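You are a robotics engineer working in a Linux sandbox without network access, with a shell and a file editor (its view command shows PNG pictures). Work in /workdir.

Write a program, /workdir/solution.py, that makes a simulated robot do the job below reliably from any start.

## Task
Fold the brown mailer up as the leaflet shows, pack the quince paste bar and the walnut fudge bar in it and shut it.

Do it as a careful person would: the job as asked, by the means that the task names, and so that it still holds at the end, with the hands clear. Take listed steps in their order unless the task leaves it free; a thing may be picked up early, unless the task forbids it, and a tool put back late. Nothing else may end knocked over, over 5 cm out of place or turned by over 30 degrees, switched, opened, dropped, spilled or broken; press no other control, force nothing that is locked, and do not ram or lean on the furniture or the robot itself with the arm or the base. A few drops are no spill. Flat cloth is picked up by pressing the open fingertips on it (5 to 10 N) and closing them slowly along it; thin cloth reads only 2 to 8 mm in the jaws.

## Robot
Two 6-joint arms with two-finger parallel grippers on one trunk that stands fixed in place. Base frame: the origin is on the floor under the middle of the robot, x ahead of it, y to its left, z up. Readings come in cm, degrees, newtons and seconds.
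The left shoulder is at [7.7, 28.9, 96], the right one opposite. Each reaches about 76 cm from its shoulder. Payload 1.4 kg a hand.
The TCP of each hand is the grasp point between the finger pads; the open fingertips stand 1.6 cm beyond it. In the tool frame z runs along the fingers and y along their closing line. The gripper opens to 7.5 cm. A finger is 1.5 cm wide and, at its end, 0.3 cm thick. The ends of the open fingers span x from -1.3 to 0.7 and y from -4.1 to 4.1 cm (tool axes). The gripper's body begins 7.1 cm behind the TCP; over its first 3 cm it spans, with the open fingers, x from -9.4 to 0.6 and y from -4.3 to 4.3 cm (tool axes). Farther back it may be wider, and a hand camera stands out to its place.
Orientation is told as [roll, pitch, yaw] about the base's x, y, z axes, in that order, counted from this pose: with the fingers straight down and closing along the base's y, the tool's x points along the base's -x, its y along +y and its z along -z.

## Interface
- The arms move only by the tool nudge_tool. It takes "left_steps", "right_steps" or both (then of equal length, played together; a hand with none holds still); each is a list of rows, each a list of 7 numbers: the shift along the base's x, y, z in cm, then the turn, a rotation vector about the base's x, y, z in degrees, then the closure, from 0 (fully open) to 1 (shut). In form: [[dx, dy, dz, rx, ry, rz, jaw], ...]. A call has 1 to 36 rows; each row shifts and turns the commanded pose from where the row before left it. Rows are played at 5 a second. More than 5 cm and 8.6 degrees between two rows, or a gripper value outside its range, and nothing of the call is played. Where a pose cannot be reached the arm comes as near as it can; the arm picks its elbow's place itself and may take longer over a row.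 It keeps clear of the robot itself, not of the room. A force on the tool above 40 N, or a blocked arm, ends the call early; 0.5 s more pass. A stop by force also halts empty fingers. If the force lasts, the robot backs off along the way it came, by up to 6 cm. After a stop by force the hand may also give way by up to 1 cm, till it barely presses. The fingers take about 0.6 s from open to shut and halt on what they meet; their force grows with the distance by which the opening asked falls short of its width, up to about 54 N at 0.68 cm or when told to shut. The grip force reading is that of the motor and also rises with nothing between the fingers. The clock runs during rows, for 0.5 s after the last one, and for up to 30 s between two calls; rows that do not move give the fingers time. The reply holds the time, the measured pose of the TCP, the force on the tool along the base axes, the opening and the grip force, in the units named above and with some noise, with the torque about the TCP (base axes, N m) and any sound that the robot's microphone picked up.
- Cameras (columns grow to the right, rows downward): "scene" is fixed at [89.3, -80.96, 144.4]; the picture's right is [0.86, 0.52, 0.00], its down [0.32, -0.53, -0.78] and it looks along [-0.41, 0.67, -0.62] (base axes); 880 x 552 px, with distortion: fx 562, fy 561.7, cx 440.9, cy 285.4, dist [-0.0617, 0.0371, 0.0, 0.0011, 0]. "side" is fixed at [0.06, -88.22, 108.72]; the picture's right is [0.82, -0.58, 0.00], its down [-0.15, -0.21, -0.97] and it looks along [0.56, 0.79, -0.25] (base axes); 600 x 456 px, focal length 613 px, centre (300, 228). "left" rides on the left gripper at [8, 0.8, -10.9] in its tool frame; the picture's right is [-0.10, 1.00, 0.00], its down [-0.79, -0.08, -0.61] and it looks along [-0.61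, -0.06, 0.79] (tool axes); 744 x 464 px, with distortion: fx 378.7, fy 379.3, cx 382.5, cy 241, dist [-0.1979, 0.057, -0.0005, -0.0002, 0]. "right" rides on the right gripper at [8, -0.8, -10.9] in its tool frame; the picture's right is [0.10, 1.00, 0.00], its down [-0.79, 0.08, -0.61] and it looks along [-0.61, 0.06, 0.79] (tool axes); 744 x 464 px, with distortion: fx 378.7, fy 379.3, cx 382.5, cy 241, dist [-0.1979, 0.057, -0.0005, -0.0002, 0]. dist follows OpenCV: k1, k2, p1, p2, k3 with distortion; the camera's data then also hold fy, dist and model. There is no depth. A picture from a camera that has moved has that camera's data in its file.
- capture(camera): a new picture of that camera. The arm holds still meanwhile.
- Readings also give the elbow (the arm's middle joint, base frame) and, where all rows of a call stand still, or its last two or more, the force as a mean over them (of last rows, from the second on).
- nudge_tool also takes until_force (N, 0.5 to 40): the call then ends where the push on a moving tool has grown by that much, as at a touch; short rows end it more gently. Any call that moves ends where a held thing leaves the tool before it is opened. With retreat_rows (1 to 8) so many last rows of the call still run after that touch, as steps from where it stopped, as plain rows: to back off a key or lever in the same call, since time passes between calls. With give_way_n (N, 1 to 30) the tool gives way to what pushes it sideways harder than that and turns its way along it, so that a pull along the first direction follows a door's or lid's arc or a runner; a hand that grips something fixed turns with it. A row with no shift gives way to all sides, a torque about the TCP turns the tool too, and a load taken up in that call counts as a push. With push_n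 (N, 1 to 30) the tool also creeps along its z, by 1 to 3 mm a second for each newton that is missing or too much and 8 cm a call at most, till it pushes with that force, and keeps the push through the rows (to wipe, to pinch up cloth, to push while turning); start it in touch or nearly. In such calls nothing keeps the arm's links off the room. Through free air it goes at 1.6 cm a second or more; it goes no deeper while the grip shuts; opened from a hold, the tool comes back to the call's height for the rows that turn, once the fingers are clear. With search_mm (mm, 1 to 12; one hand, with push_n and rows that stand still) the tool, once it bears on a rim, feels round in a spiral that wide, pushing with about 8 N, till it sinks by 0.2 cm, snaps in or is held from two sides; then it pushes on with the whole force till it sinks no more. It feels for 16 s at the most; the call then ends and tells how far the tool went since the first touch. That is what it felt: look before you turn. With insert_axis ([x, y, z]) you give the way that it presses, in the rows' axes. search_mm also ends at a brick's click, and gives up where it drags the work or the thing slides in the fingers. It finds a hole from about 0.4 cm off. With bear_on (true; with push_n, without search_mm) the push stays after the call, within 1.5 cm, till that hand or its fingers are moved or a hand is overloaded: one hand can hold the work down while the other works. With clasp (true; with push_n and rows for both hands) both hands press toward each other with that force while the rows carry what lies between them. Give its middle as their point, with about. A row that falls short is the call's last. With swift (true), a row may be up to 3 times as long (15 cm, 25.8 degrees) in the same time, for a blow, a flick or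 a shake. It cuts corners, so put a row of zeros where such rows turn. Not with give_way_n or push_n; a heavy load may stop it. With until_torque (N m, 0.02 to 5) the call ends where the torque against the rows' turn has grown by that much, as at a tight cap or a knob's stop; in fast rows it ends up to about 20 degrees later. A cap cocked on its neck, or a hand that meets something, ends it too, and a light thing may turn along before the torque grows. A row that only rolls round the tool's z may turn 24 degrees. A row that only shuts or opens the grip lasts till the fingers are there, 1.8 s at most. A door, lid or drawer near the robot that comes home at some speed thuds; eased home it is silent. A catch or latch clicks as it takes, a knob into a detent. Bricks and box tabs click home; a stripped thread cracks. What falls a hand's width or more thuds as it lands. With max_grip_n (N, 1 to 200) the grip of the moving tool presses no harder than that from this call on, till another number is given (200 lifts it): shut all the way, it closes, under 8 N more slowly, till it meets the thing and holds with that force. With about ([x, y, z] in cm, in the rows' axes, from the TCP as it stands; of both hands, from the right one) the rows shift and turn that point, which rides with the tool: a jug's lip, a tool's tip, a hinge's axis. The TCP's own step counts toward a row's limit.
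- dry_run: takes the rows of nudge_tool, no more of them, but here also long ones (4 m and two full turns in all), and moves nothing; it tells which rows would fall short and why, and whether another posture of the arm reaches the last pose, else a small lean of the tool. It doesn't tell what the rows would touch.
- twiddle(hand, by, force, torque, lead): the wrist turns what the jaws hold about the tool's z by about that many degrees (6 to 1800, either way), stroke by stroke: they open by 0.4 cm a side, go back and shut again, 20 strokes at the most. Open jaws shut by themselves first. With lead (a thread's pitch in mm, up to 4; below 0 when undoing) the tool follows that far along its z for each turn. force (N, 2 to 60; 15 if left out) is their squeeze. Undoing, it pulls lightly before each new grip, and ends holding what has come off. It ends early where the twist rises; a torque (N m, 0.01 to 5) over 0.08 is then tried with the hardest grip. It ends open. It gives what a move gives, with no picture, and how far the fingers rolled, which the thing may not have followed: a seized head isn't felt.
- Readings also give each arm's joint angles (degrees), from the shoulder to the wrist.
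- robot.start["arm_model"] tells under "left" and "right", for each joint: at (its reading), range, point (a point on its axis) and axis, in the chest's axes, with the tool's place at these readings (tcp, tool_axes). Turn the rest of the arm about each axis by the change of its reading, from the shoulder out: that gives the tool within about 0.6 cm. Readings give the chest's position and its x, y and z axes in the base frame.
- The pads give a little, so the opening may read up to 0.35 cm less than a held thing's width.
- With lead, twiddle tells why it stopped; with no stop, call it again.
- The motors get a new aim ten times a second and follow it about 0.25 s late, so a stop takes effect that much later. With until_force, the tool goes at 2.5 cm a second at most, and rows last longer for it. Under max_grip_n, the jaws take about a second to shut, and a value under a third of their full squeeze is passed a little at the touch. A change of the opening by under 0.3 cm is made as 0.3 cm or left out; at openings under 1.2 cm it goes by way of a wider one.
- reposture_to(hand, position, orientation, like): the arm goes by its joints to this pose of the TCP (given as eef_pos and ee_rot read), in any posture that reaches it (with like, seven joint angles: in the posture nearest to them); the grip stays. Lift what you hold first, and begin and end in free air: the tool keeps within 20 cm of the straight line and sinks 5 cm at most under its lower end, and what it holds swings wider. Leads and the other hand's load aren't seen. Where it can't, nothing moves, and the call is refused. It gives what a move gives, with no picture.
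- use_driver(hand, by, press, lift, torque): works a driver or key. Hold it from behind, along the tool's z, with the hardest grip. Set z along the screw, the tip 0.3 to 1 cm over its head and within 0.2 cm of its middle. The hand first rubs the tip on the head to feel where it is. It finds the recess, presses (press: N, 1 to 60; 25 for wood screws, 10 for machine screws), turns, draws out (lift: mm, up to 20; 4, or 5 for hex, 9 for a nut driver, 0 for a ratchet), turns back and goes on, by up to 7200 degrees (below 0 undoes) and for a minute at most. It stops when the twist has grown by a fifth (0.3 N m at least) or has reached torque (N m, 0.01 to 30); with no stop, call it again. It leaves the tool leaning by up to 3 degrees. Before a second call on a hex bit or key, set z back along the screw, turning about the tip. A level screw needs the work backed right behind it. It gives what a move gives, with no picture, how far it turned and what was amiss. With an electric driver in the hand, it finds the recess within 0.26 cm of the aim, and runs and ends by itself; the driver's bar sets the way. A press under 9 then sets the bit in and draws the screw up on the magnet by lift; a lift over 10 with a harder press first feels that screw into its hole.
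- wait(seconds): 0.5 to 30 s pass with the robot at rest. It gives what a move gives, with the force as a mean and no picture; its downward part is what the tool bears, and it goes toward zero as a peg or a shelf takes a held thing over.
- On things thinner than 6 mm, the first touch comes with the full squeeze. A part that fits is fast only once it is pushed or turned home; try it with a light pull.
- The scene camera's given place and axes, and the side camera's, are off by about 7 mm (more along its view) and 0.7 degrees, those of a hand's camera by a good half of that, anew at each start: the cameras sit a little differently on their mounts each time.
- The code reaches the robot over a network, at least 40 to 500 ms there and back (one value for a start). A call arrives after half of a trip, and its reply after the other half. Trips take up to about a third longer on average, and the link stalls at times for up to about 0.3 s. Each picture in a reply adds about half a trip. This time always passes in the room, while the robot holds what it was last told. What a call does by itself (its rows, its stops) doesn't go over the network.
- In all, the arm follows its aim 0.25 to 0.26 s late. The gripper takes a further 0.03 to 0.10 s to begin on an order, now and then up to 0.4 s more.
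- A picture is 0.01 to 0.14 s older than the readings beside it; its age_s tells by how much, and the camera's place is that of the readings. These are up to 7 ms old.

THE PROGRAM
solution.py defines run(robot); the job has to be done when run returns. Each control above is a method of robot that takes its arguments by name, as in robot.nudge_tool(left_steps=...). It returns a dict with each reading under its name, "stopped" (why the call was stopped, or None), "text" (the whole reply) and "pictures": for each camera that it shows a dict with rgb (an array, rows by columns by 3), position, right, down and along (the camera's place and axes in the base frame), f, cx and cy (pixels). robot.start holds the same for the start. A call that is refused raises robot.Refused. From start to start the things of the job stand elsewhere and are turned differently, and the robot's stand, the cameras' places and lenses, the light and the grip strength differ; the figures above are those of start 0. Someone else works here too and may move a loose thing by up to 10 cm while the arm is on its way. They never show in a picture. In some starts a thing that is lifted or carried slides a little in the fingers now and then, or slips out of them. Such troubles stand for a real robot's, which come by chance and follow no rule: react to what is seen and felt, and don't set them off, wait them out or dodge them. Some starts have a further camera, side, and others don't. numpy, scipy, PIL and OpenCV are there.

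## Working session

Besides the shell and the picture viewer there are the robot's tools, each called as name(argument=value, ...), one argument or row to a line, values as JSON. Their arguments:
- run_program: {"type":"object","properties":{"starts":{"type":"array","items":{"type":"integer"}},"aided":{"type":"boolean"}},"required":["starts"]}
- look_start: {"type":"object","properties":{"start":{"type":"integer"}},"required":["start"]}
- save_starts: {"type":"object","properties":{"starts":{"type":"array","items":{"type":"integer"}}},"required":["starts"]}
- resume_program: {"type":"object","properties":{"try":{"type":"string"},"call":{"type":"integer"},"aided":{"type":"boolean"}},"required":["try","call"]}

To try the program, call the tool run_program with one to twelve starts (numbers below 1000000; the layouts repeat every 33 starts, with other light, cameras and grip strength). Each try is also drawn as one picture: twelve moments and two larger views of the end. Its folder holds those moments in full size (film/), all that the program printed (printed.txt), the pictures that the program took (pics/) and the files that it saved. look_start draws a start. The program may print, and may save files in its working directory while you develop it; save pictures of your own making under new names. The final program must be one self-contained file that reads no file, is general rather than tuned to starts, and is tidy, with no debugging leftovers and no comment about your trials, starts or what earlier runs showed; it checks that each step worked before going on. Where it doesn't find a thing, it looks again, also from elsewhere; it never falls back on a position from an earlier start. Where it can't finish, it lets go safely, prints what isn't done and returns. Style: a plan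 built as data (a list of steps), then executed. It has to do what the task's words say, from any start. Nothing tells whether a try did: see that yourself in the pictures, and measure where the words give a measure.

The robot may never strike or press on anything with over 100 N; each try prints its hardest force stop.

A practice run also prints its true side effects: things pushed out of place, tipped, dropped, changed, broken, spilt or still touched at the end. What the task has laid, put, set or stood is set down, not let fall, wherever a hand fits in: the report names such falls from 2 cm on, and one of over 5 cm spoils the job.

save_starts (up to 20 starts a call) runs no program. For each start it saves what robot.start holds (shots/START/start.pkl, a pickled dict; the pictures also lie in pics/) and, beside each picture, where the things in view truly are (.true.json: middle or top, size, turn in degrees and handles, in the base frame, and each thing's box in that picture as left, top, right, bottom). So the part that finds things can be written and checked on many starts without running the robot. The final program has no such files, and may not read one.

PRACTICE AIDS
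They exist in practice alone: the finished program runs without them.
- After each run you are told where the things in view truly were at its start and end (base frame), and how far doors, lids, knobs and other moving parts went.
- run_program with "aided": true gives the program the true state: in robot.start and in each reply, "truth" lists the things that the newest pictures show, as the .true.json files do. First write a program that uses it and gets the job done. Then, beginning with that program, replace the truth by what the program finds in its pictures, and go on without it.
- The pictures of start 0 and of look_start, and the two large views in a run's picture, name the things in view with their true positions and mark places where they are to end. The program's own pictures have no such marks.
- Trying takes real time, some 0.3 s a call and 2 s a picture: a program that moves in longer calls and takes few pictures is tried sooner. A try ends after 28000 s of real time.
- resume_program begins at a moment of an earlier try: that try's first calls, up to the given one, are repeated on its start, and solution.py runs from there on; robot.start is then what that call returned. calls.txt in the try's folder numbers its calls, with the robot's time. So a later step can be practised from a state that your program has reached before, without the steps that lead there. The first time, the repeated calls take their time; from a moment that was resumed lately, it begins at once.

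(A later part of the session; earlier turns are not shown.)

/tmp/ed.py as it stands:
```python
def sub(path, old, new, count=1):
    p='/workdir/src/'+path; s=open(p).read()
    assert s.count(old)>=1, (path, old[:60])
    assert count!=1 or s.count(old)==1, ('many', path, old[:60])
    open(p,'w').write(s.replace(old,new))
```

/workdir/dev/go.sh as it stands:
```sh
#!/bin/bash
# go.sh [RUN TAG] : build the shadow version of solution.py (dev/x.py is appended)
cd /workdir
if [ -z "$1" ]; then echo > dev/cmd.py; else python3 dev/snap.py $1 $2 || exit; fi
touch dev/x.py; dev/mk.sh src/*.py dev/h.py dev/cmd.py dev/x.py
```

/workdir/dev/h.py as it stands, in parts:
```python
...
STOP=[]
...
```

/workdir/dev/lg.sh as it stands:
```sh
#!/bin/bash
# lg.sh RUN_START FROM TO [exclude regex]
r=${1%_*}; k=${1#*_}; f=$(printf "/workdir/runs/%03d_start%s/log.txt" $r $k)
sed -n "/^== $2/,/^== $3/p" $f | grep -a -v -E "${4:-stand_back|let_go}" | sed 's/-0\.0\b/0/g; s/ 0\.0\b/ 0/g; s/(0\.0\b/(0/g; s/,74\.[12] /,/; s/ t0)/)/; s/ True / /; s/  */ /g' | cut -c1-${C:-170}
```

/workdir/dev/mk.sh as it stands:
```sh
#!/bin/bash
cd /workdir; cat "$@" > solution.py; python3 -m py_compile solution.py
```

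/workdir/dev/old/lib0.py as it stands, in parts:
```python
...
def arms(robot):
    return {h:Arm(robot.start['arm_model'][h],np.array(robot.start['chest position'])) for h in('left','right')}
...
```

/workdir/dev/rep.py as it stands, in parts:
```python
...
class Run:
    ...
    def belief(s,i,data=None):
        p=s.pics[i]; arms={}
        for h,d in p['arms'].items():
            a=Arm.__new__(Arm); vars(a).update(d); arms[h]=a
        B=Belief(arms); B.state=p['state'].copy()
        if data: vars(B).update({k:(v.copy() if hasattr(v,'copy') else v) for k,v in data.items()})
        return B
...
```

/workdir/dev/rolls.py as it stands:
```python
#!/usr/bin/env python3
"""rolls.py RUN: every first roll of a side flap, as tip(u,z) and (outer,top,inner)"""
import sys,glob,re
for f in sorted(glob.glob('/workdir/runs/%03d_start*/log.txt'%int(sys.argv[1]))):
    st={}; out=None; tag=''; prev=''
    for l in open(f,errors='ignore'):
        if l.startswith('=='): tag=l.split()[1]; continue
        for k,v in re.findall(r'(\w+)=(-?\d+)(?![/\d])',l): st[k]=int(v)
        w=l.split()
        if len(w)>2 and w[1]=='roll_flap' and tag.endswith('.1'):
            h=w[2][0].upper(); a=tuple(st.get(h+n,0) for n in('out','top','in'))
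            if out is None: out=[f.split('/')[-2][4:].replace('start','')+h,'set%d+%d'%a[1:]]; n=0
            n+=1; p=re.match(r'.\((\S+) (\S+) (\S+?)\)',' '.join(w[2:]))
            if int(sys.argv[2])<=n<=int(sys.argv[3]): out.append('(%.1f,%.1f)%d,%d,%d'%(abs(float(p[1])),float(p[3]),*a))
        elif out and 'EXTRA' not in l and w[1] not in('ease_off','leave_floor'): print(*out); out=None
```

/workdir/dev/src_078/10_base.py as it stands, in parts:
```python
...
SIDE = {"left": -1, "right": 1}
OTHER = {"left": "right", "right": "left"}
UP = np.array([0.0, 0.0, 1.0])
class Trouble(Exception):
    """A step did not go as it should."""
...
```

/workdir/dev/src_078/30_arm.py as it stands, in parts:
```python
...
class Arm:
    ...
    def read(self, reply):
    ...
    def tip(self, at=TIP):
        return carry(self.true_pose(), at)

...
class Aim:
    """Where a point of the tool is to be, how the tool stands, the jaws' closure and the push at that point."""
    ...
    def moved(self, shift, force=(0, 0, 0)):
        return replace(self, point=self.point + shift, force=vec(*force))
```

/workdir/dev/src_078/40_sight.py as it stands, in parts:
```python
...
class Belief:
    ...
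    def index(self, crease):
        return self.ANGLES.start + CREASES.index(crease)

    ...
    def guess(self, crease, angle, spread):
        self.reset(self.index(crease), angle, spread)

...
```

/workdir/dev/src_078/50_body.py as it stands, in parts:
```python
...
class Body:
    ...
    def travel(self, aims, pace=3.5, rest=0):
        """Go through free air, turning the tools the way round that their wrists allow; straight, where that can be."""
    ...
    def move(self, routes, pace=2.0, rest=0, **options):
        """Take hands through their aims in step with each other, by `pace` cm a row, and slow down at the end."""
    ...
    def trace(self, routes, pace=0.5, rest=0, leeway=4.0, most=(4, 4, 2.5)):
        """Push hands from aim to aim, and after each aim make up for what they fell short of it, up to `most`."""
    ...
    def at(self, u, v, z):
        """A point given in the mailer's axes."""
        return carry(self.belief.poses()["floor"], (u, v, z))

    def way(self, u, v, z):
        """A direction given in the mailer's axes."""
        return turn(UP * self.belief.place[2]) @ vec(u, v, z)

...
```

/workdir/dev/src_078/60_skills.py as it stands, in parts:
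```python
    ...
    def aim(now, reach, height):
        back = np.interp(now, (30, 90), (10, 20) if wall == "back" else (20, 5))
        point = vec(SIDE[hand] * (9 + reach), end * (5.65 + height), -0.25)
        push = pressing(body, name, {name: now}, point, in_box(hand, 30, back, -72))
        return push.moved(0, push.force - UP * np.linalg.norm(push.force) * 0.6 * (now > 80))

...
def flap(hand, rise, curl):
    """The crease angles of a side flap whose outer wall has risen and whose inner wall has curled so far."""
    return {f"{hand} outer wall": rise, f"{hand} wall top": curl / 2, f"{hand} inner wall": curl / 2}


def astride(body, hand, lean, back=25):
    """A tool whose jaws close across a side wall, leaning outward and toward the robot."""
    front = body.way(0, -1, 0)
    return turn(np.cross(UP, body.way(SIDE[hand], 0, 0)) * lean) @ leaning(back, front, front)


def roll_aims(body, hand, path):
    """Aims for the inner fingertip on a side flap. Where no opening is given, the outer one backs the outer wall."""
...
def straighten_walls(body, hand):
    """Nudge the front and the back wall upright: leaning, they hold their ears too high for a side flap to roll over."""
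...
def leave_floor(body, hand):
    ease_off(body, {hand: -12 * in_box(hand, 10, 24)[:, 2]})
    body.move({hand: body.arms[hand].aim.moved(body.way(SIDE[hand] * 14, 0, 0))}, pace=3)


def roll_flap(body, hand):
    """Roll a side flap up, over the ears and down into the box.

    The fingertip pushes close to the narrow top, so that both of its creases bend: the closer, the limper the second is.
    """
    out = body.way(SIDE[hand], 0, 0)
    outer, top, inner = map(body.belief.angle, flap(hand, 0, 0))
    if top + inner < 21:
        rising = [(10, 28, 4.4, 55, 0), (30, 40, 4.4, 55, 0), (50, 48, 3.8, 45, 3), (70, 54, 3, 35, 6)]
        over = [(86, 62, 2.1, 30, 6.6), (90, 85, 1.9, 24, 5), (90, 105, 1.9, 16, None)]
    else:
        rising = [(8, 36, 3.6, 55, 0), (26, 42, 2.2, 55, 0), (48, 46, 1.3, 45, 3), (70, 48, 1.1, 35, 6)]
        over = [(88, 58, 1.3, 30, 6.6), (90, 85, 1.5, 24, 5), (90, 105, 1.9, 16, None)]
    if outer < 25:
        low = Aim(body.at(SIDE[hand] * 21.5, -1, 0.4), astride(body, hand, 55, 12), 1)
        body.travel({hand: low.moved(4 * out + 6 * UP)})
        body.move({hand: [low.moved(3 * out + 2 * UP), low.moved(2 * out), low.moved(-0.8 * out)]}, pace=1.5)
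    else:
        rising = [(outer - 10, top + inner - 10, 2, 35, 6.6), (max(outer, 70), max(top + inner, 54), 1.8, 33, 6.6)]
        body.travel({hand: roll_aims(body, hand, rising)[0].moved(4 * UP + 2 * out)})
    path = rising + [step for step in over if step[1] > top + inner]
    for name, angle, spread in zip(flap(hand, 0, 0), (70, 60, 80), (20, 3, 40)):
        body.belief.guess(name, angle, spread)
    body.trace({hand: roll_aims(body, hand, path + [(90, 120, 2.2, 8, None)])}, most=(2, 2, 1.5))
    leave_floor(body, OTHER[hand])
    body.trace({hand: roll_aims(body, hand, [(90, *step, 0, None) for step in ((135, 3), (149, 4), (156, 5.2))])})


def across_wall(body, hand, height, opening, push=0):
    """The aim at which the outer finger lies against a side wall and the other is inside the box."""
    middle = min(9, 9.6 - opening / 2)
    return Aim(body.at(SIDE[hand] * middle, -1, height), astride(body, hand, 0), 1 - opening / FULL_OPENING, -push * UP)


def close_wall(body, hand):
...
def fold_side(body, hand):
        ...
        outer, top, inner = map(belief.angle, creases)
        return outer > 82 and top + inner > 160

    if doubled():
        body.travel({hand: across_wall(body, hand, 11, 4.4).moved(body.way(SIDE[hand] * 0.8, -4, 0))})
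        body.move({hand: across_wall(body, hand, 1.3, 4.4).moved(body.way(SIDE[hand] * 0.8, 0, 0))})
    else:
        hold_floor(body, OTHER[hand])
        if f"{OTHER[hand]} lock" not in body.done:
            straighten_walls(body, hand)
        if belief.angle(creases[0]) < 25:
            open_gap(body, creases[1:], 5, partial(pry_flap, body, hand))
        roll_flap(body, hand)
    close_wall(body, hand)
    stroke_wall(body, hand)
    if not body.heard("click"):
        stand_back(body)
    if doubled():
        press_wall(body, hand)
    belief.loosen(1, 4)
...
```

```bash
cd /workdir && cat src/40_sight.py
```

```text
# ---------------------------------------------------------------- seeing

# How a colour differs from the table's: the rise of its warmth, and the rise and fall of its greenness.
COLOURS = {"brown": ((0, 0.4), (-0.15, -0.09, 0.09, 0.15)),
           "red": ((0.3, 0.6), (-3, -2, -0.3, -0.2)),
           "yellow": ((0.3, 0.55), (0.07, 0.12, 2, 3))}


class Picture:
    """A picture with its camera's lens and place, what the arms hide in it, and its colours."""

    def __init__(self, camera, shot, belief):
        self.camera = camera
        self.reading = pose(shot["position"], squared(np.stack([shot["right"], shot["down"], shot["along"]], 1)))
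        if camera in HANDS:
            self.arm = copy(belief.arms[camera])
            self.reading = self.arm.flex @ self.reading
        self.focal = vec(shot["f"], shot.get("fy", shot["f"]))
        self.centre = vec(shot["cx"], shot["cy"])
        self.dist = np.asarray(shot.get("dist", np.zeros(5)), float)
        self.smooth = cv2.GaussianBlur(shot["rgb"].astype(np.float32), (0, 0), 0.8)
        self.place = belief.camera_place(self, belief.state)
        self.hidden = self.covered([part for arm in belief.arms.values() for part in arm.parts(arm.name != camera)], 13)
        colour, brightness = self.table_colour()
        red, green, blue = np.moveaxis(np.log(self.smooth / colour + 0.02), -1, 0)
        self.warmth, self.greenness = red - blue, green - (red + blue) / 2
        # Deep shadows are lit by the card beside them and take on its colour.
        dark = cv2.dilate((self.smooth.mean(2) < brightness / 4).astype(np.uint8), np.ones((3, 3), np.uint8))
        self.card = np.where(dark, np.nan, self.likeness("brown"))
        self.shade = np.where(self.hidden, np.nan, np.log(self.smooth.sum(2) + 30))

    def project(self, points, place=None):
        place = self.place if place is None else place
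        seen = (points - place[:3, 3]) @ place[:3, :3]
        flat = np.clip(seen[..., :2] / np.maximum(seen[..., 2:], 0.5), -3, 3)
        x, y = flat[..., 0], flat[..., 1]
        k1, k2, p1, p2 = self.dist[:4]
        r2 = np.minimum(x * x + y * y, 3)
        radial = 1 + k1 * r2 + k2 * r2 * r2
        return np.stack([x * radial + 2 * p1 * x * y + p2 * (r2 + 2 * x * x),
                         y * radial + p1 * (r2 + 2 * y * y) + 2 * p2 * x * y], -1) * self.focal + self.centre

    def covered(self, solids, margin=1):
        """The pixels behind convex solids, each given by points on it."""
        mask = np.zeros(self.smooth.shape[:2], np.uint8)
        for points in solids:
            points = points[(points - self.place[:3, 3]) @ self.place[:3, 2] > 2]
            if len(points) > 2:
                fill(mask, cv2.convexHull(self.project(points).astype(np.float32)))
        return cv2.dilate(mask, np.ones((margin, margin), np.uint8))

    def outline(self, poses):
        """The pixels behind the mailer."""
        mask = np.zeros(self.smooth.shape[:2], np.uint8)
        for name, face in product(PANELS, (-1, 1)):
            fill(mask, self.project(carry(poses[name], PANELS[name].rim + UP * face * BOARD / 2)))
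        return mask

    def table_colour(self):
        pixels = self.project(np.mgrid[22:66:1.5, -55:55:1.5, TABLE:TABLE + 1].reshape(3, -1).T)
        pixels = pixels[sample(self.hidden, pixels, 1) == 0].astype(int)
        colours = self.smooth[pixels[:, 1], pixels[:, 0]] + 1
        warmth = np.log(colours[:, 0] / colours[:, 2])
        plain = (abs(warmth) < 0.33) & (colours.mean(1) > 50) & (colours.max(1) < 250)
        if plain.sum() < 10:
            return vec(150, 150, 150), 0
        grey = colours[plain & (warmth < np.percentile(warmth[plain], 20) + 0.1)]
        return np.median(grey / grey.mean(1, keepdims=True), 0) * 150, np.median(grey)

    def likeness(self, colour):
        """How much each pixel has this colour, from 0 to 1; not a number where the arms hide it."""
        warm, green = COLOURS[colour]
        like = np.interp(self.warmth, warm, (0, 1)) * np.interp(self.greenness, green, (0, 1, 1, 0))
        return np.where(self.hidden, np.nan, like).astype(np.float32)


def sample(image, pixels, outside=0.0, order=1):
    return map_coordinates(image, [pixels[..., 1], pixels[..., 0]], order=order, cval=outside, output=np.float32)


def search(views, middle, span, steps, rounds):
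    """The place (x, y, yaw) at which a thing best matches its colour, and how well, from 0 to 1.

    Each view is a picture, its likeness to the colour, points that should have the colour and points that should not.
    """
    def match(places):
        total, seen = np.zeros((2, len(places))), np.zeros((2, len(places)))
        spin, shift = np.exp(1j * np.radians(places[:, 2:])), places[:, :1] + 1j * places[:, 1:2]
        for picture, like, *groups in views:
            for i, points in enumerate(groups):
                flat = (points[:, 0] + 1j * points[:, 1]) * spin + shift
                world = np.stack([flat.real, flat.imag, np.broadcast_to(TABLE + points[:, 2], flat.shape)], -1)
                values = sample(like, picture.project(world), np.nan, 0)
                total[i] += np.nansum(values - 0.5, 1) / len(points)
                seen[i] += np.isfinite(values).mean(1)
        return total[0] / (seen[0] + 0.15) - total[1] / (seen[1] + 0.15)

    def grid(span, steps):
        return np.array(list(product(*[step * np.arange(-(half // step), half // step + 1)
                                       for half, step in zip(span, steps)])))

    places, steps = middle + grid(span, steps), vec(*steps)
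    for _ in range(rounds):
        scores = np.concatenate([match(part) for part in np.array_split(places, 1 + len(places) // 2000)])
        order, steps = np.argsort(-scores), steps / 2
        best = places[order[0]], scores[order[0]]
        places = np.unique((places[order[:12], None] + grid(steps * 1.01, steps)).reshape(-1, 3), axis=0)
    return best


class Belief:
    """What is known, and how well, of the arms' flaws, the scene camera, the mailer's place and its creases."""
    FLAWS = {"left": slice(0, 18), "right": slice(18, 36)}
    SCENE, PLACE, ANGLES = slice(36, 42), slice(42, 45), slice(45, 61)
    JITTER = {"left": slice(61, 67), "right": slice(67, 73), "scene": slice(73, 79)}

    def __init__(self, arms):
        self.arms = arms
        spread = np.r_[FLAW_SPREAD, FLAW_SPREAD, [0.8] * 6, [2, 2, 3], [0.2] * len(CREASES), [0.1] * 18]
        self.state, self.doubt = np.zeros(len(spread)), np.diag(spread ** 2)
        self.jitter = 1.0
        self.loose = []             # the creases that may have moved unnoticed

    @property
    def place(self):
        return self.state[self.PLACE]

    def index(self, crease):
        return self.ANGLES.start + CREASES.index(crease)

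    def angle(self, crease):
        return self.state[self.index(crease)]

    def spread(self, crease):
        return self.doubt[self.index(crease), self.index(crease)] ** 0.5

    def poses(self, state=None):
        state = self.state if state is None else state
        return panel_poses(state[self.PLACE], state[self.ANGLES])

    def reset(self, where, values, spread):
        """Forget some of the state and put a guess in its stead."""
        self.state[where] = values
        self.doubt[where, :] = self.doubt[:, where] = 0
        index = np.arange(len(self.state))[where]
        self.doubt[index, index] = np.square(spread)

    def guess(self, crease, angle, spread):
        self.reset(self.index(crease), angle, spread)

    def fix(self, crease, angle):
        self.guess(crease, angle, 0.3)
        self.loose = [name for name in self.loose if name != crease]

    def loosen(self, shift, yaw):
        """Allow for the mailer's having moved, and its bent creases."""
        self.doubt[self.PLACE, self.PLACE] += np.diag(vec(shift, shift, yaw) ** 2)
        for crease in self.loose:
            self.doubt[self.index(crease), self.index(crease)] += 2 * (abs(self.angle(crease)) > 5)

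    def settle(self):
        """Stop learning the errors of the arms and cameras, which the flat blank shows best."""
        self.reset(slice(0, 42), self.state[:42].copy(), 0.001)
        self.jitter, self.loose = 2.0, [crease for crease in CREASES if "top" not in crease]

    def camera_place(self, picture, state):
        jitter = shifted(state[self.JITTER[picture.camera]])
        if picture.camera not in HANDS:
            return picture.reading @ shifted(state[self.SCENE]) @ jitter
        flaws = state[self.FLAWS[picture.camera]]
        return picture.arm.correction(picture.arm.joints, flaws) @ picture.reading @ shifted(flaws[12:]) @ jitter

    def camera_slope(self, picture, state):
        """How the camera shifts and turns with each number of the state."""
        slope, numbers = np.zeros((6, len(state))), np.arange(len(state))
        here = self.camera_place(picture, state)
        for i in np.r_[numbers[self.FLAWS.get(picture.camera, self.SCENE)], numbers[self.JITTER[picture.camera]]]:
            there = self.camera_place(picture, state + 0.1 * (numbers == i))
            slope[:, i] = 10 * np.r_[there[:3, 3] - here[:3, 3], np.radians(turn_between(here[:3, :3], there[:3, :3]))]
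        return slope

    def find(self, pictures, span, steps):
        """Search around the believed place for the mailer as it is now folded."""
        poses, views = self.poses(), []
        to_floor = np.linalg.inv(poses["floor"])
        inner, outer = (np.vstack([carry(poses[name], (panel.rim + np.cross(panel.along, UP) * gap)[1::4])
                                   for name, panel in PANELS.items() if panel.reach > 2]) for gap in (-1.3, 1.6))
        flat = abs(self.state[self.ANGLES]).max() < 10
        for picture in pictures:
            free = np.array([not is_card(point) for point in carry(to_floor, outer)]) if flat \
                else sample(picture.outline(poses), picture.project(outer)) == 0
            views.append((picture, picture.card, carry(to_floor, inner[::2]), carry(to_floor, outer[free])))
        self.reset(self.PLACE, search(views, self.place, span, steps, 4)[0], (1, 1, 3))

    def edge_slopes(self, picture, camera_slope, poses, points, owners, normals):
        """By how many pixels each edge point moves outward with each number of the state."""
        pixels = picture.project(points)
        pull = np.stack([((picture.project(points + 0.01 * axis) - pixels) * normals).sum(1) * 100
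                         for axis in np.eye(3)], 1)
        slopes = -np.c_[pull, np.cross(points - picture.place[:3, 3], pull)] @ camera_slope
        slopes[:, self.PLACE] = np.c_[pull[:, :2], np.radians(np.cross(points - poses["floor"][:3, 3], pull)[:, 2])]
        for name in set(owners):
            own = owners == name
            for crease in hangs_on(name):
                pivot, axis = carry(poses[crease], PANELS[crease].pivot), poses[crease][:3, :3] @ PANELS[crease].axis
                slopes[own, self.index(crease)] = np.radians(np.cross(points[own] - pivot, pull[own]) @ axis)
        return slopes

    def fit(self, pictures):
        """Fit the state to the mailer's outline. Gives it with its doubt, and how many edge points are seen and met."""
        for camera, where in self.JITTER.items():
            self.reset(where, 0, self.jitter * (0.2 if camera == "scene" else 1) * np.repeat((0.07, 0.12), 3))
        state, sure = self.state.copy(), np.linalg.inv(self.doubt)
        views = [(picture, self.camera_slope(picture, state)) for picture in pictures]
        for reach in (48, 32, 20, 12, 8, 5, 4, 3):
            poses, edges = self.poses(state), []
            for picture, camera_slope in views:
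                picture.place = self.camera_place(picture, state)
                points, owners, pixels, normals = silhouette(picture, poses)
                slopes = self.edge_slopes(picture, camera_slope, poses, points, owners, normals)
                leeway = np.minimum(reach, 3 + 3 * np.sqrt(((slopes @ self.doubt) * slopes).sum(1)))
                edges.append((slopes, *find_edges(picture.card, pixels, normals, leeway)))
            slopes, offsets, clear, found = map(np.concatenate, zip(*edges))
            start = state.copy()
            for softness in np.geomspace(max(1, reach / 2), max(0.8, reach / 10), 6):
                misses = offsets - slopes @ (state - start)
                weights = found / (1 + (misses / softness) ** 2) / max(2, reach / 4) ** 2
                evidence = (slopes.T * weights) @ slopes
                state = start + np.linalg.solve(sure + evidence,
                                                slopes.T @ (weights * offsets) + sure @ (self.state - start))
        return state, np.linalg.inv(sure + evidence), clear.sum(), (found & (abs(misses) < 2)).sum()

    def scanned(self, pictures, state):
        """A copy of this belief, with each crease tried at all its angles and set where its edges are clearly seen."""
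        trial, state, angles = copy(self), state.copy(), np.arange(-48, 150, 2.0)
        trial.state, trial.doubt = self.state.copy(), self.doubt.copy()
        for crease in self.loose:
            poses, index = self.poses(state), self.index(crease)
            scores = sum(edge_scores(picture, poses, crease, angles - state[index]) for picture in pictures)
            surprise = (angles - self.angle(crease)) / max(2, self.spread(crease))
            best = np.argmax(scores - np.minimum(surprise ** 2 / 2, 14))
            if scores[best] > 4 and (self.spread(crease) > 2.5 or abs(surprise[best]) > 4):
                trial.guess(crease, angles[best], 2.5)
                state[index] = angles[best]
        return trial

    def learn(self, pictures):
        """Take up what the pictures show, if the mailer's outline is met in them."""
        state, doubt, seen, met = self.fit(pictures)
        if self.loose and met > 0.3 * seen:
            state, doubt, seen, met = self.scanned(pictures, state).fit(pictures)
        if met < max(50, 0.52 * seen):
            return False
        self.accept(state, doubt)
        return True

    def accept(self, state, doubt):
        self.state, self.doubt = state, (doubt + doubt.T) / 2
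        for name, arm in self.arms.items():
            arm.flaws = state[self.FLAWS[name]].copy()

    def see_fingertips(self, picture):
        """Learn how a hand's camera sits on its mount from where it shows the two fingertips."""
        mount = np.arange(len(self.state))[self.FLAWS[picture.camera]][12:]
        for side in (-1, 1):
            corner = carry(picture.arm.reading, (0.62, side * (picture.arm.opening / 2 + 0.1), 1.58))
            expected = picture.project(corner, picture.reading @ shifted(self.state[mount]))
            seen = find_fingertip(picture, expected)
            if seen is None:
                continue
            slopes = np.zeros((2, len(self.state)))
            for i, change in zip(mount, 0.1 * np.eye(6)):
                moved = picture.project(corner, picture.reading @ shifted(self.state[mount] + change))
                slopes[:, i] = 10 * (moved - expected)
            doubt = slopes @ self.doubt @ slopes.T + 2.5 ** 2 * np.eye(2)
            if (seen - expected) @ np.linalg.solve(doubt, seen - expected) < 12:
                gain = self.doubt @ slopes.T @ np.linalg.inv(doubt)
                self.accept(self.state + gain @ (seen - expected), self.doubt - gain @ slopes @ self.doubt)


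def silhouette(picture, poses):
    """The mailer's edges that stand against the background: points, panels, pixels and outward normals."""
    points, owners, alongs, outs = [], [], [], []
    for (name, panel), face in product(PANELS.items(), (-1, 1)):
        axes, rim = poses[name][:3, :3], carry(poses[name], panel.rim + UP * face * BOARD / 2)
        out, sight = np.cross(panel.along, UP) @ axes.T, rim - picture.place[:3, 3]
        keep = ((sight * out).sum(1) * (sight @ axes[:, 2] * face) < 0) & (sight @ picture.place[:3, 2] > 3)
        points.append(rim[keep])
        owners += [name] * keep.sum()
        alongs.append(panel.along[keep] @ axes.T)
        outs.append(out[keep] + axes[:, 2] * face)
    points, alongs, outs = np.vstack(points), np.vstack(alongs), np.vstack(outs)
    pixels = picture.project(points)
    normals = unit(picture.project(points + 0.05 * alongs) - pixels) @ [[0, 1], [-1, 0]]
    normals *= np.sign(((picture.project(points + 0.05 * outs) - pixels) * normals).sum(1, keepdims=True))
    free = sample(picture.outline(poses), pixels[:, None] + normals[:, None] * [[2.5], [4.5]], 1).max(1) < 0.5
    return points[free], np.array(owners)[free], pixels[free], normals[free]


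def edge_scores(picture, poses, crease, turns):
    """For each further turn of a crease, how well the edges that it carries are seen, against card or background."""
    moving = [name for name in PANELS if crease in hangs_on(name)]
    pivot, axis = carry(poses[crease], PANELS[crease].pivot), poses[crease][:3, :3] @ PANELS[crease].axis
    spins = np.array([turn(axis * angle) for angle in turns])
    rims = np.concatenate([carry(poses[name], (panel.rim + np.array([0, 0.9, 0])[:, None, None] * panel.along
                                               - np.array([0, 0, 0.8])[:, None, None] * np.cross(panel.along, UP))[:, ::2])
                           for name, panel in PANELS.items() if name in moving], 1)
    points, ahead, within = (rims[:, None] - pivot) @ spins.swapaxes(1, 2) + pivot
    eye, hidden = picture.place[:3, 3], False
    for name, panel in PANELS.items():
        eyes, seen = (((eye - pivot) @ spins + pivot)[:, None], rims[0]) if name in moving else (eye, points)
        hidden = hidden | panel.hides(carry(np.linalg.inv(poses[name]), eyes), carry(np.linalg.inv(poses[name]), seen))
    pixels = picture.project(points)
    along = picture.project(ahead) - pixels
    across = pixels + np.arange(-3, 4)[:, None, None, None] * (unit(along) @ [[0, 1], [-1, 0]])
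    shade, card = sample(picture.shade, across, np.nan), sample(picture.card, across, np.nan)
    step = np.maximum(abs(shade[2:] - shade[:-2]) / 0.15 * np.minimum(1, 1.5 * card.max(0)), abs(card[2:] - card[:-2]) / 0.35)
    edge = (np.minimum(step, 1) * vec(0.6, 0.9, 1, 0.9, 0.6)[:, None, None]).max(0)
    bare = sample(picture.card, picture.project(within), np.nan) < 0.25
    scores = np.nansum((edge - 0.35 - 0.5 * bare) * np.minimum(1, np.linalg.norm(along, axis=-1) / 6) * ~hidden, 1)
    return np.where(points[..., 2].min(1) > TABLE - 0.8, scores, -np.inf)


def find_edges(card, pixels, normals, leeway):
    """Along each normal, the offset of the likeliest step from card to background; whether in view; whether found."""
    reach = int(leeway.max(initial=1)) + 5
    steps = np.arange(-reach, reach + 1)
    line = sample(card, pixels[:, None] + steps[:, None] * normals[:, None], np.nan)
    drop = (line[:, :-6] + line[:, 1:-5] + line[:, 2:-4] - line[:, 4:-2] - line[:, 5:-1] - line[:, 6:]) / 3
    steps, rows = steps[3:-3], np.arange(len(pixels))
    clear = np.isfinite(drop[:, reach - 3])
    drop = np.nan_to_num(drop)
    best = np.argmax(drop * np.clip(1 - 0.4 * (steps / leeway[:, None]) ** 2, 0, 1), 1).clip(1, len(steps) - 2)
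    before, peak, after = drop[rows, best - 1], drop[rows, best], drop[rows, best + 1]
    offsets = steps[best] + np.clip(0.5 * (before - after) / np.minimum(before - 2 * peak + after, -1e-3), -1, 1)
    return offsets, clear, (peak > 0.35) & (abs(offsets) <= leeway)


def find_fingertip(picture, expected):
    """The top of the dark finger near a pixel, or None."""
    x, y = (expected - 25).astype(int)
    patch = picture.smooth[y:y + 60, x:x + 51].max(2)
    dark, behind = np.percentile(patch[50:], 15), np.percentile(patch[:8], 20)
    _, labels = cv2.connectedComponents((patch < (dark + behind) / 2).astype(np.uint8))
    rows, columns = np.nonzero(labels == np.bincount(labels[-1][labels[-1] > 0], minlength=2).argmax())
    if behind < dark + 35 or not len(rows) or rows.min() == 0 or np.ptp(columns[rows <= rows.min() + 3]) > 12:
        return None
    return vec(x + columns[rows <= rows.min() + 2].mean(), y + rows.min() - 0.5)
```

```bash
cd /workdir && cat /tmp/ed.py dev/t_fit.py dev/snap.py; C=200 dev/lg.sh 78_7 10.1 11.1 | grep -E "roll_flap|pry_flap"; grep -a "roll_flap" runs/078_start4/log.txt | head -14 | cut -c1-150
```

```text
def sub(path, old, new, count=1):
    p='/workdir/src/'+path; s=open(p).read()
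    assert s.count(old)>=1, (path, old[:60])
    assert count!=1 or s.count(old)==1, ('many', path, old[:60])
    open(p,'w').write(s.replace(old,new))
"""re-run recorded looks with the present code; print angle errors > LIM (new/old)"""
exec(open('/workdir/dev/rep.py').read())
import sys,time
E=[];O=[];PL=[];t0=time.time(); LIM=float(os.environ.get('LIM',5))
for name in sys.argv[1:]:
    R=Run(name)
    for n,f in enumerate(R.fits):
        if not int(os.environ.get('FROM',4))<=int(f['tag'].split('.')[0]): continue
        T=R.pics[f['pics'][-1]]['truth']; pl,an=true_state(T); B,ps=R.fit(n)
        if T['brown mailer']['tilt']>3: continue
        if 'loose' not in f['belief']: B.loose=[c for c in CREASES if 'top' not in c]; B.loosen(0,0)
        ok=B.learn(ps); e=B.state[45:61]-an; o=f['after'][45:61]-an; p=B.place-pl; p[2]=wrap(p[2])
        for x in (e,o):
            for i,c in enumerate(CREASES):
                if 'top' in c: x[i+1]+=x[i]; x[i]=0
        E.append(e);O.append(o);PL.append(p)
        bad=['%s=%.0f:%+.0f(%+.0f)'%(c,an[i],e[i],o[i]) for i,c in enumerate(CREASES) if abs(e[i])>LIM]
        if bad or not ok: print(name,n,f['tag'],ok,p,*bad)
E,O=abs(np.array(E)),abs(np.array(O)); print(len(E),'looks %.1fs each'%((time.time()-t0)/len(E)),'new',[(E>x).sum() for x in (3,5,10)],'old',[(O>x).sum() for x in (3,5,10)],'place rms',np.sqrt(np.mean(np.square(PL),0)).round(2).tolist())
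#!/usr/bin/env python3
"""snap.py RUN_START TAG -> dev/cmd.py with SNAP; prints the call to resume from"""
import sys,glob,pickle,base64,zlib
r,_,k=sys.argv[1].partition('_')
run=sorted(glob.glob(f'/workdir/runs/{int(r):03d}_start{k or "*"}'))[0]
s=pickle.load(open(run+'/snaps.pkl','rb'))[sys.argv[2]]
open('/workdir/dev/cmd.py','w').write('\nSNAP=%r\n'%base64.b64encode(zlib.compress(pickle.dumps(s))).decode()); print(run.split('/')[-1],s[0])
 250 pry_flap r(22.0 0 0.2)F(7 0 1) l(-1.7 -0.5 0.8)e(0.3 -0.2 0.5)F(-6 -3 24) 
 251 pry_flap r(22.0 0 1.0)F(9 0 -1) l(-1.7 -0.6 0.8)e(0.3 -0.3 0.5)F(-5 -2 24) Rout=2 Rtop=2 Rin=2
 252 pry_flap r(21.8 0 1.8)F(9 0 1) l(-1.7 -0.5 0.8)e(0.3 -0.2 0.5)F(-5 -2 24) Rout=-0 Rtop=8 Rin=8
 253 pry_flap r(21.5 0 2.7)F(8 -1 1) l(-1.7 -0.5 0.8)e(0.3 -0.2 0.5)F(-5 -3 24) Rtop=12 Rin=12
 254 pry_flap r(21.1 0 3.4)F(9 -1 2) l(-1.7 -0.5 0.8)e(0.3 -0.2 0.5)F(-5 -3 23) Rtop=15 Rin=16
 255 pry_flap r(20.9 0 3.7)F(8 -1 3) l(-1.7 -0.5 0.8)e(0.3 -0.2 0.5)F(-5 -3 24) Rin=20
 256 pry_flap r(19.0 0.2 3.8)e(-1.3 0.2 -0.4)F(8 -0 0) l(-1.8 -0.4 0.8)e(0.2 -0.1 0.5)F(-5 -4 24) Rtop=-2 Rin=4
 257 pry_flap r(23.8 0.2 9.8) l(-2.0 -0.2 0.8)e(0 0.1 0.5)F(-1 -2 24) 
 264 pry_flap r(21.8 -0.2 0.1)F(8 -1 0) l(-1.9 -0.6 0.8)e(0.2 -0.1 0.5)F(-6 -2 24) 
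 265 pry_flap r(21.7 -0.2 1.3)e(-0.3 -0.2 0.4)F(8 1 -1) l(-1.9 -0.6 0.8)e(0.2 -0.1 0.5)F(-6 -3 23) Rtop=4 Rin=10
 266 pry_flap r(21.5 -0.2 1.8)e(-0.3 -0.2 0.4)F(8 -0 0) l(-1.9 -0.6 0.8)e(0.2 -0.1 0.5)F(-5 -3 23) Rtop=6 Rin=12
 267 pry_flap r(21.4 -0.2 2.3)F(9 -1 1) l(-1.9 -0.6 0.8)e(0.2 -0.1 0.5)F(-5 -3 23) Rtop=8 Rin=15
 268 pry_flap r(21.0 -0.2 3.2)F(8 -0 2) l(-1.9 -0.6 0.8)e(0.2 -0.1 0.5)F(-5 -3 23) Rtop=12 Rin=20
 269 pry_flap r(20.4 -0.2 4.0)e(-0.4 -0.2 0.4)F(7 -1 4) l(-1.8 -0.6 0.8)e(0.2 -0.1 0.5)F(-5 -2 24) Rtop=14 Rin=27 M(41.0,-0.2,y-89)
 270 pry_flap r(20.1 -0.2 4.3)F(7 -2 4) l(-1.8 -0.6 0.8)e(0.2 -0.1 0.5)F(-5 -1 24) Rin=32
 271 pry_flap r(25.0 -0.4 10.4) l(-2.0 -0.4 0.8)e(0.1 0.1 0.5)F(-2 -2 24) Rtop=0 Rin=14
 275 roll_flap r(25.7 -1.2 6.4) 
 276 roll_flap r(21.0 -1.1 0.3) 
 277 roll_flap r(19.7 -1.2 4.2) Rout=11 Rtop=7 Rin=22
 278 roll_flap r(16.7 -1.1 7.7) bwall=88 Rout=34 Rtop=8 Rin=24
 279 roll_flap r(13.0 -1.0 9.6) bwall=86 Rbear=85 Rout=59
 280 roll_flap r(9.9 -1.3 8.7) Rfear=89 Rbear=88 Rout=83 Rtop=5 Rin=19
 281 roll_flap r(8.4 -1.5 7.9)e(0.6 -0.5 -0.3)F(5 -1 4) Rfear=90 Rbear=90 Rout=90 Rtop=23 Rin=27
 282 roll_flap r(7.3 -1.2 6.6)e(0.3 -0.2 -0.5)F(2 -3 4) Rtop=76 Rin=25
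 283 roll_flap r(6.5 -1.2 6.3) Rtop=80
 284 roll_flap r(6.4 -1.1 5.9) Rtop=88
 287 roll_flap r(5.9 -1.0 5.1)e(-0.6 0 0.6) Rtop=98 Rin=29
 288 roll_flap r(5.9 -0.5 3.8)e(-0.5 0.5 0.7) Rin=47 M(41.2,0.2,y-89)
 289 roll_flap r(5.9 -0.7 1.7)e(-0.5 0.3 -0.1) Rin=59
  288 roll_flap r(25.4 -1.0 6.3) 
  289 roll_flap r(21.0 -1.0 0.1) Rtop=1 Rin=10
  290 roll_flap r(19.5 -1.2 3.8) Rout=12 Rtop=7 Rin=19
  291 roll_flap r(16.6 -1.0 7.9) Rout=36 Rtop=8 Rin=20
  292 roll_flap r(13.0 -1.0 9.5) bwall=83 Rbear=84 Rout=60
  293 roll_flap r(9.8 -1.2 8.8) Rfear=88 Rbear=88 Rout=83 Rtop=6 Rin=16
  294 roll_flap r(9.0 -1.2 7.5)e(1.2 -0.2 -0.7)F(4 1 3) Rfear=105 Rbear=99 Rout=91 Rtop=10 Rin=15
  295 roll_flap r(8.2 -1.2 7.0)e(1.2 -0.2 -0.1)F(6 -3 8) Rfear=124 Rbear=108 Rtop=56
  296 roll_flap r(8.0 -1.2 6.7)e(1.1 -0.2 0.4)F(10 -4 9) Rfear=121 Rtop=80
  297 roll_flap r(8.0 -1.2 6.7)e(1.3 -0.2 1.1)F(10 -6 15) Rin=13
  330 roll_flap r(16.5 -1.0 10.6) 
  331 roll_flap r(13.5 -1.2 7.3)e(-1.0 -0.2 0.5) 
  332 roll_flap r(10.6 -1.4 7.7)e(0.1 -0.4 -0.5) bwall=85 Rbear=86 Rout=67 Rtop=52
  333 roll_flap r(8.5 -1.5 7.4)e(0.3 -0.5 -0.4) Rfear=88 Rbear=88 Rout=81 Rtop=64 Rin=14
```

```bash
cd /workdir && python3 - <<'E'
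exec(open('/tmp/ed.py').read())
s=open('src/60_skills.py').read()
a=s.index('def roll_flap'); b=s.index('def across_wall')
new='''def roll_flap(body, hand):
    """Roll a side flap up, over the ears and down into the box.

    Once the outer wall stands, the fingertip shoves close above the narrow top: only there does the top's crease give.
    """
    arm, out = body.arms[hand], body.way(SIDE[hand], 0, 0)
    outer, top, inner = map(body.belief.angle, flap(hand, 0, 0))
    giving = np.clip(top + inner, 8, 26) + 27

    def onward(*path, shove=0):
        aims = roll_aims(body, hand, [step for step in path if step[1] > min(top + inner, 110)])
        return [aim.moved(0, aim.force - shove * out) for aim in aims]

    if outer < 25:
        rising = [(10, 28, 4.4, 55, 0), (30, 40, 4.4, 55, 0), (50, 48, 3.8, 45, 3), (70, 54, 3, 35, 6)]
        low = Aim(body.at(SIDE[hand] * 21.5, -1, 0.4), astride(body, hand, 55, 12), 1)
        body.travel({hand: low.moved(4 * out + 6 * UP)})
        body.move({hand: [low.moved(3 * out + 2 * UP), low.moved(2 * out), low.moved(-0.8 * out)]}, pace=1.5)
    else:
        rising = [(outer - 10, top + inner - 10, 2, 35, 6.6), (max(outer, 70), max(top + inner, 54), 1.8, 33, 6.6)]
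        body.travel({hand: roll_aims(body, hand, rising)[0].moved(4 * UP + 2 * out)})
    aims = roll_aims(body, hand, rising)
    aims += onward((90, giving, 1.4, 32, 6.6), (90, giving + 18, 1.6, 30, 6.6), shove=2.5)
    aims += onward((90, 85, 1.9, 24, 5), (90, 105, 1.9, 16, None), (90, 120, 2.2, 8, None))
    for name, angle, spread in zip(flap(hand, 0, 0), (55, 50, 20), (20, 3, 40)):
        body.belief.guess(name, angle, spread)
    body.trace({hand: aims}, most=(2, 2, 1.5))
    if (arm.tip(arm.aim.at) - aims[-1].point) @ out > 0.9:
        raise Trouble(f"the {hand} side flap does not roll over")
    leave_floor(body, OTHER[hand])
    body.trace({hand: roll_aims(body, hand, [(90, *step, 0, None) for step in ((135, 3), (149, 4), (156, 5.2))])})


'''
open('src/60_skills.py','w').write(s[:a]+new+s[b:])
sub('60_skills.py','''        if f"{OTHER[hand]} lock" not in body.done:
            straighten_walls(body, hand)
        if belief.angle(creases[0]) < 25:
''','''        lying, lower = belief.angle(creases[0]) < 25, min(belief.angle("front wall"), belief.angle("back wall"))
        if f"{OTHER[hand]} lock" not in body.done and (lying or lower < 82):
            straighten_walls(body, hand)
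        if lying:
''')
E
cat dev/rep.py | head -40; python3 dev/dry.py 0 1
```

```text
exec(open('/workdir/dev/pre.py').read())
import os
class Run:
    def __init__(s,name):
        r,k=name.split('_'); s.dir=f'/workdir/runs/{int(r):03d}_start{k}'; s.k=int(k)
        s.pics,s.fits=pickle.load(open(s.dir+'/looks.pkl','rb'))
        s.files=sorted((f for f in glob.glob(s.dir+'/pics/*.png') if not os.path.basename(f).startswith('000')),key=lambda f:int(os.path.basename(f).split('_')[0]))[-len(s.pics):]
    def belief(s,i,data=None):
        p=s.pics[i]; arms={}
        for h,d in p['arms'].items():
            a=Arm.__new__(Arm); vars(a).update(d); arms[h]=a
        B=Belief(arms); B.state=p['state'].copy()
        if data: vars(B).update({k:(v.copy() if hasattr(v,'copy') else v) for k,v in data.items()})
        return B
    def rgb(s,i): return cv2.imread(s.files[i])[...,::-1]
    def picture(s,i):
        P=Picture(s.pics[i]['camera'],dict(s.pics[i]['shot'],rgb=s.rgb(i)),s.belief(i)); P.rgb=s.rgb(i); P.truth=s.pics[i]['truth']; return P
    def fit(s,n):
        f=s.fits[n]; return s.belief(f['pics'][0],f['belief']),[s.picture(i) for i in f['pics']]
def true_state(T):
    m=T['brown mailer']; return np.r_[m['centre'][:2],m['yaw']],np.array([T.get('brown mailer '+c.replace('wing','lid wing'),{'now':0})['now'] for c in CREASES])
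def sheet(ims,cols=2,W=700,name='/workdir/view/s.jpg'):
    H=int(W*.627); out=[]
    for im in ims:
        if im.ndim==2: im=np.stack([im]*3,-1)
        s=min(W/im.shape[1],H/im.shape[0]); im=cv2.resize(np.ascontiguousarray(im.astype(np.uint8)),None,fx=s,fy=s,interpolation=cv2.INTER_AREA if s<1 else cv2.INTER_CUBIC)[:H,:W]
        c=np.zeros((H,W,3),np.uint8); c[:im.shape[0],:im.shape[1]]=im; out.append(c)
    while len(out)%cols: out.append(out[0]*0)
    cv2.imwrite(name,np.vstack([np.hstack(out[i:i+cols]) for i in range(0,len(out),cols)])[...,::-1],[1,88])
def grey(like): return np.nan_to_num(like,nan=.3)*255
def draw(P,place,angles,colour=(0,255,0),im=None):
    im=P.rgb.copy() if im is None else im; poses=panel_poses(place,angles)
    for n,p in PANELS.items():
        for q in P.project(carry(poses[n],p.rim)): cv2.circle(im,tuple(int(x) for x in q),0,colour,-1)
    return im
def crop(P,im,place,half=17,z=6):
    c=P.project(vec(place[0],place[1],74+z)); r=int(half*P.focal[0]/np.linalg.norm(P.place[:3,3]-vec(place[0],place[1],78)))
    return cv2.getRectSubPix(np.ascontiguousarray(im),(int(2*r*1.3),int(2*r*1.3*.627)),tuple(map(float,c)))
0 633 s 103 looks The mailer is folded, packed and shut.
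1 652 s 105 looks The mailer is folded, packed and shut.
```

```bash
cd /workdir && dev/go.sh 78_9 10.1 && cat > dev/x.py <<'E'
STOP[:]=[12]
E
dev/go.sh 78_9 10.1
```

```text
078_start9 255
078_start9 255
```

resume_program(
  try="078_start9",
  call=255,
  aided=true,
)

```text
start 9: the program ran to its end; ended at 691 s after 111 calls; force stops 0; side effects: none; picture: runs/079_start9/film.png
truly, at the start (base frame, cm): brown mailer middle [49.9, -11.4, 74.1], turned -13.0 degrees; quince paste bar middle [42.2, 19.0, 74.9], turned -173.0 degrees; brown mailer inside top [50.0, -11.0, 74.3], turned -13.0 degrees; walnut fudge bar middle [48.6, -29.8, 74.8], turned -146.0 degrees; brown mailer left inner wall middle [31.3, -7.2, 74.1], turned to -0.0 degrees (shut 90.0, open 0.0); brown mailer left wall top middle [34.5, -7.9, 74.1], turned to -0.0 degrees (shut 90.0, open 0.0); brown mailer left back ear middle [40.6, -0.5, 74.1], turned to 0.0 degrees (shut 90.0, open 0.0); brown mailer left lid wing middle [43.6, 7.8, 74.1], turned to 0.0 degrees (shut 90.0, open 0.0); brown mailer left outer wall middle [37.8, -8.6, 74.1], turned to -0.0 degrees (shut 90.0, open 0.0); neck gasket middle [42.6, -66.0, 74.3], turned -90.0 degrees; neck collar middle [42.6, -75.0, 74.4], turned -90.0 degrees; brown mailer left front ear middle [36.8, -17.2, 74.1], turned to -0.0 degrees (shut 90.0, open 0.0); brown mailer back wall middle [51.8, -2.9, 74.1], turned to -0.0 degrees (shut 90.0, open 0.0); brown mailer lid middle [53.7, 5.4, 74.1], turned to -0.0 degrees (shut 90.0, open 0.0); brown mailer tuck flap middle [55.6, 13.4, 74.1], turned to -0.0 degrees (shut 90.0, open 0.0); riser tube middle [62.6, -66.0, 83.6], turned -90.0 degrees
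truly, at the end (base frame, cm): brown mailer middle [41.2, -0.3, 74.1], turned -90.0 degrees; quince paste bar middle [42.8, 41.3, 74.9], turned 179.0 degrees; brown mailer inside top [41.6, -0.3, 74.3], turned -90.0 degrees; walnut fudge bar middle [42.0, -41.9, 74.8], turned 180.0 degrees; brown mailer right lid wing middle [47.5, -10.8, 85.8], turned to 0.1 degrees (shut 90.0, open 0.0); brown mailer left lid wing middle [47.6, 10.1, 85.8], turned to 0.0 degrees (shut 90.0, open 0.0); brown mailer right wall top middle [41.2, -9.3, 80.2], turned to 93.2 degrees (shut 90.0, open 0.0); brown mailer left wall top middle [41.3, 8.7, 80.2], turned to 93.7 degrees (shut 90.0, open 0.0); brown mailer right front ear middle [38.0, -9.3, 77.1], turned to 89.5 degrees (shut 90.0, open 0.0); brown mailer left front ear middle [38.1, 8.7, 77.1], turned to 89.5 degrees (shut 90.0, open 0.0); brown mailer right outer wall middle [41.2, -9.7, 77.2], turned to 89.6 degrees (shut 90.0, open 0.0); brown mailer tuck flap middle [47.7, -0.3, 93.8], turned to 16.7 degrees (shut 90.0, open 0.0); brown mailer right inner wall middle [41.2, -8.9, 77.2], turned to 86.1 degrees (shut 90.0, open 0.0); brown mailer left outer wall middle [41.3, 9.1, 77.2], turned to 89.6 degrees (shut 90.0, open 0.0); brown mailer left inner wall middle [41.3, 8.3, 77.2], turned to 85.6 degrees (shut 90.0, open 0.0); brown mailer right back ear middle [44.4, -9.3, 77.1], turned to 89.5 degrees (shut 90.0, open 0.0)
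truly, parts that move: brown mailer left inner wall turns from 90 (shut) to 0 (open) degrees: -0 at the start, -0 to 106 on the way, 85.6 at the end; brown mailer left wall top turns from 90 (shut) to 0 (open) degrees: -0 at the start, -0 to 99.4 on the way, 93.7 at the end; brown mailer left back ear turns from 90 (shut) to 0 (open) degrees: 0 at the start, -25.9 to 150.1 on the way, 89.5 at the end; brown mailer left lid wing turns from 90 (shut) to 0 (open) degrees: 0 at the start, 0 to 0.1 on the way, 0 at the end; brown mailer left outer wall turns from 90 (shut) to 0 (open) degrees: -0 at the start, -0.4 to 90.4 on the way, 89.6 at the end; brown mailer left front ear turns from 90 (shut) to 0 (open) degrees: -0 at the start, -26.1 to 153 on the way, 89.5 at the end; brown mailer back wall turns from 90 (shut) to 0 (open) degrees: -0 at the start, -0 to 147.2 on the way, 89.3 at the end; brown mailer lid turns from 90 (shut) to 0 (open) degrees: -0 at the start, -18.5 to 10.1 on the way, -5.6 at the end
END 12.1 call 366 t690 cpu5 pics 15 M(41.2,-0.3,74.1 y-90 t0) err(0.4 0.4 -0.2) Ltop=90/94 Lin=90/86 Rtop=90/93 Rin=90/86
tries
```

```bash
cd /workdir; python3 dev/rolls.py 79 6 12; dev/go.sh 78_2 10.1
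```

```text
9R set2+10 (9.9,8.6)83,8,16 (8.0,8.4)90,20,25 (7.5,7.9)90,38,25 (7.5,6.7)89,77,25 (6.9,6.0)89,91,24 (6.6,5.8)89,91,26 (5.9,5.1)90,95,32
9L set4+11 (9.8,8.9)82,10,17 (7.6,8.3)90,26,26 (7.3,8.0)90,34,26 (7.7,6.5)83,79,26 (7.0,5.8)89,93,22 (6.6,5.7)89,93,22 (6.0,5.1)90,99,23
078_start2 265
```

```bash
cd /workdir && python3 - <<'E'
exec(open('/tmp/ed.py').read())
sub('60_skills.py','(90, giving, 1.4, 32, 6.6), (90, giving + 18, 1.6, 30, 6.6)','(90, giving, 1.3, 32, 6.6), (90, giving + 18, 1.5, 30, 6.6)')
E
cat > dev/x.py <<'E'
STOP[:]=[12]
import inspect as _i
_lin=np.linspace
_pf=pry_flap
def pry_flap(body,hand):
    top=37 if hand=='right' else 56
    np.linspace=lambda a,b,n,**k:_lin(a,top,n) if (a,b,n)==(0,44,7) else _lin(a,b,n,**k)
    try: _pf(body,hand)
    finally: np.linspace=_lin
E
dev/go.sh 78_2 10.1
```

```text
078_start2 265
```

resume_program(
  try="078_start2",
  call=265,
  aided=true,
)

```text
start 2: the program ran to its end; ended at 753 s after 109 calls; force stops 0; side effects: none; picture: runs/080_start2/film.png
truly, at the start (base frame, cm): brown mailer middle [45.4, -0.4, 74.1], turned -101.0 degrees; quince paste bar middle [44.0, 29.9, 74.9], turned -59.0 degrees; brown mailer inside top [45.8, -0.5, 74.3], turned -101.0 degrees; walnut fudge bar middle [50.7, -35.7, 74.8], turned -159.0 degrees; neck gasket middle [42.6, -71.0, 74.3], turned -90.0 degrees; neck collar middle [42.6, -80.0, 74.4], turned -90.0 degrees; riser tube middle [62.6, -71.0, 83.6], turned -90.0 degrees; level sleeve middle [62.6, -65.0, 77.5], turned -90.0 degrees; draining block middle [62.6, -71.0, 75.9], turned -90.0 degrees; brown mailer right inner wall middle [41.7, -19.2, 74.1], turned to 0.0 degrees (shut 90.0, open 0.0); gas charger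 middle [62.6, -76.5, 77.8], turned -90.0 degrees; brown mailer right wall top middle [42.3, -15.9, 74.1], turned to 0.0 degrees (shut 90.0, open 0.0)
truly, at the end (base frame, cm): brown mailer middle [40.8, -0.5, 74.1], turned -92.0 degrees; quince paste bar middle [41.9, 41.0, 74.9], turned 0.0 degrees; brown mailer inside top [41.2, -0.6, 74.3], turned -92.0 degrees; walnut fudge bar middle [41.7, -41.9, 74.8], turned -180.0 degrees; brown mailer right lid wing middle [47.2, -11.2, 85.7], turned to 1.2 degrees (shut 90.0, open 0.0); brown mailer left lid wing middle [48.0, 9.6, 85.7], turned to -0.3 degrees (shut 90.0, open 0.0); brown mailer right wall top middle [40.5, -9.6, 80.2], turned to 93.0 degrees (shut 90.0, open 0.0); brown mailer left wall top middle [41.2, 8.5, 80.2], turned to 93.0 degrees (shut 90.0, open 0.0); brown mailer left front ear middle [38.0, 8.6, 77.1], turned to 89.5 degrees (shut 90.0, open 0.0); brown mailer right front ear middle [37.3, -9.4, 77.1], turned to 89.5 degrees (shut 90.0, open 0.0); brown mailer right outer wall middle [40.5, -9.9, 77.2], turned to 89.6 degrees (shut 90.0, open 0.0); brown mailer left outer wall middle [41.2, 8.8, 77.2], turned to 89.6 degrees (shut 90.0, open 0.0); brown mailer right inner wall middle [40.5, -9.2, 77.2], turned to 86.4 degrees (shut 90.0, open 0.0); brown mailer left inner wall middle [41.2, 8.1, 77.2], turned to 86.3 degrees (shut 90.0, open 0.0); brown mailer tuck flap middle [48.5, -0.8, 93.7], turned to 15.1 degrees (shut 90.0, open 0.0); brown mailer right back ear middle [43.7, -9.7, 77.1], turned to 89.5 degrees (shut 90.0, open 0.0)
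truly, parts that move: brown mailer right inner wall turns from 90 (shut) to 0 (open) degrees: 0 at the start, 0 to 109.8 on the way, 86.4 at the end; brown mailer right wall top turns from 90 (shut) to 0 (open) degrees: 0 at the start, -1.6 to 98.6 on the way, 93 at the end; brown mailer left front ear turns from 90 (shut) to 0 (open) degrees: -0 at the start, -25.7 to 155 on the way, 89.5 at the end; brown mailer right front ear turns from 90 (shut) to 0 (open) degrees: -0 at the start, -25.7 to 157.7 on the way, 89.5 at the end; brown mailer right outer wall turns from 90 (shut) to 0 (open) degrees: -0 at the start, -2.1 to 90.4 on the way, 89.6 at the end; brown mailer left inner wall turns from 90 (shut) to 0 (open) degrees: 0 at the start, 0 to 106.7 on the way, 86.3 at the end; brown mailer left wall top turns from 90 (shut) to 0 (open) degrees: 0 at the start, 0 to 99.7 on the way, 93 at the end; brown mailer left outer wall turns from 90 (shut) to 0 (open) degrees: -0 at the start, -0 to 90.4 on the way, 89.6 at the end
END 12.1 call 374 t752 cpu6 pics 15 M(40.8,-0.5,74.1 y-92 t0) err(0.6 0.2 -0.5) Ltop=90/93 Lin=90/86 Rtop=90/93 Rin=90/86
tries
```

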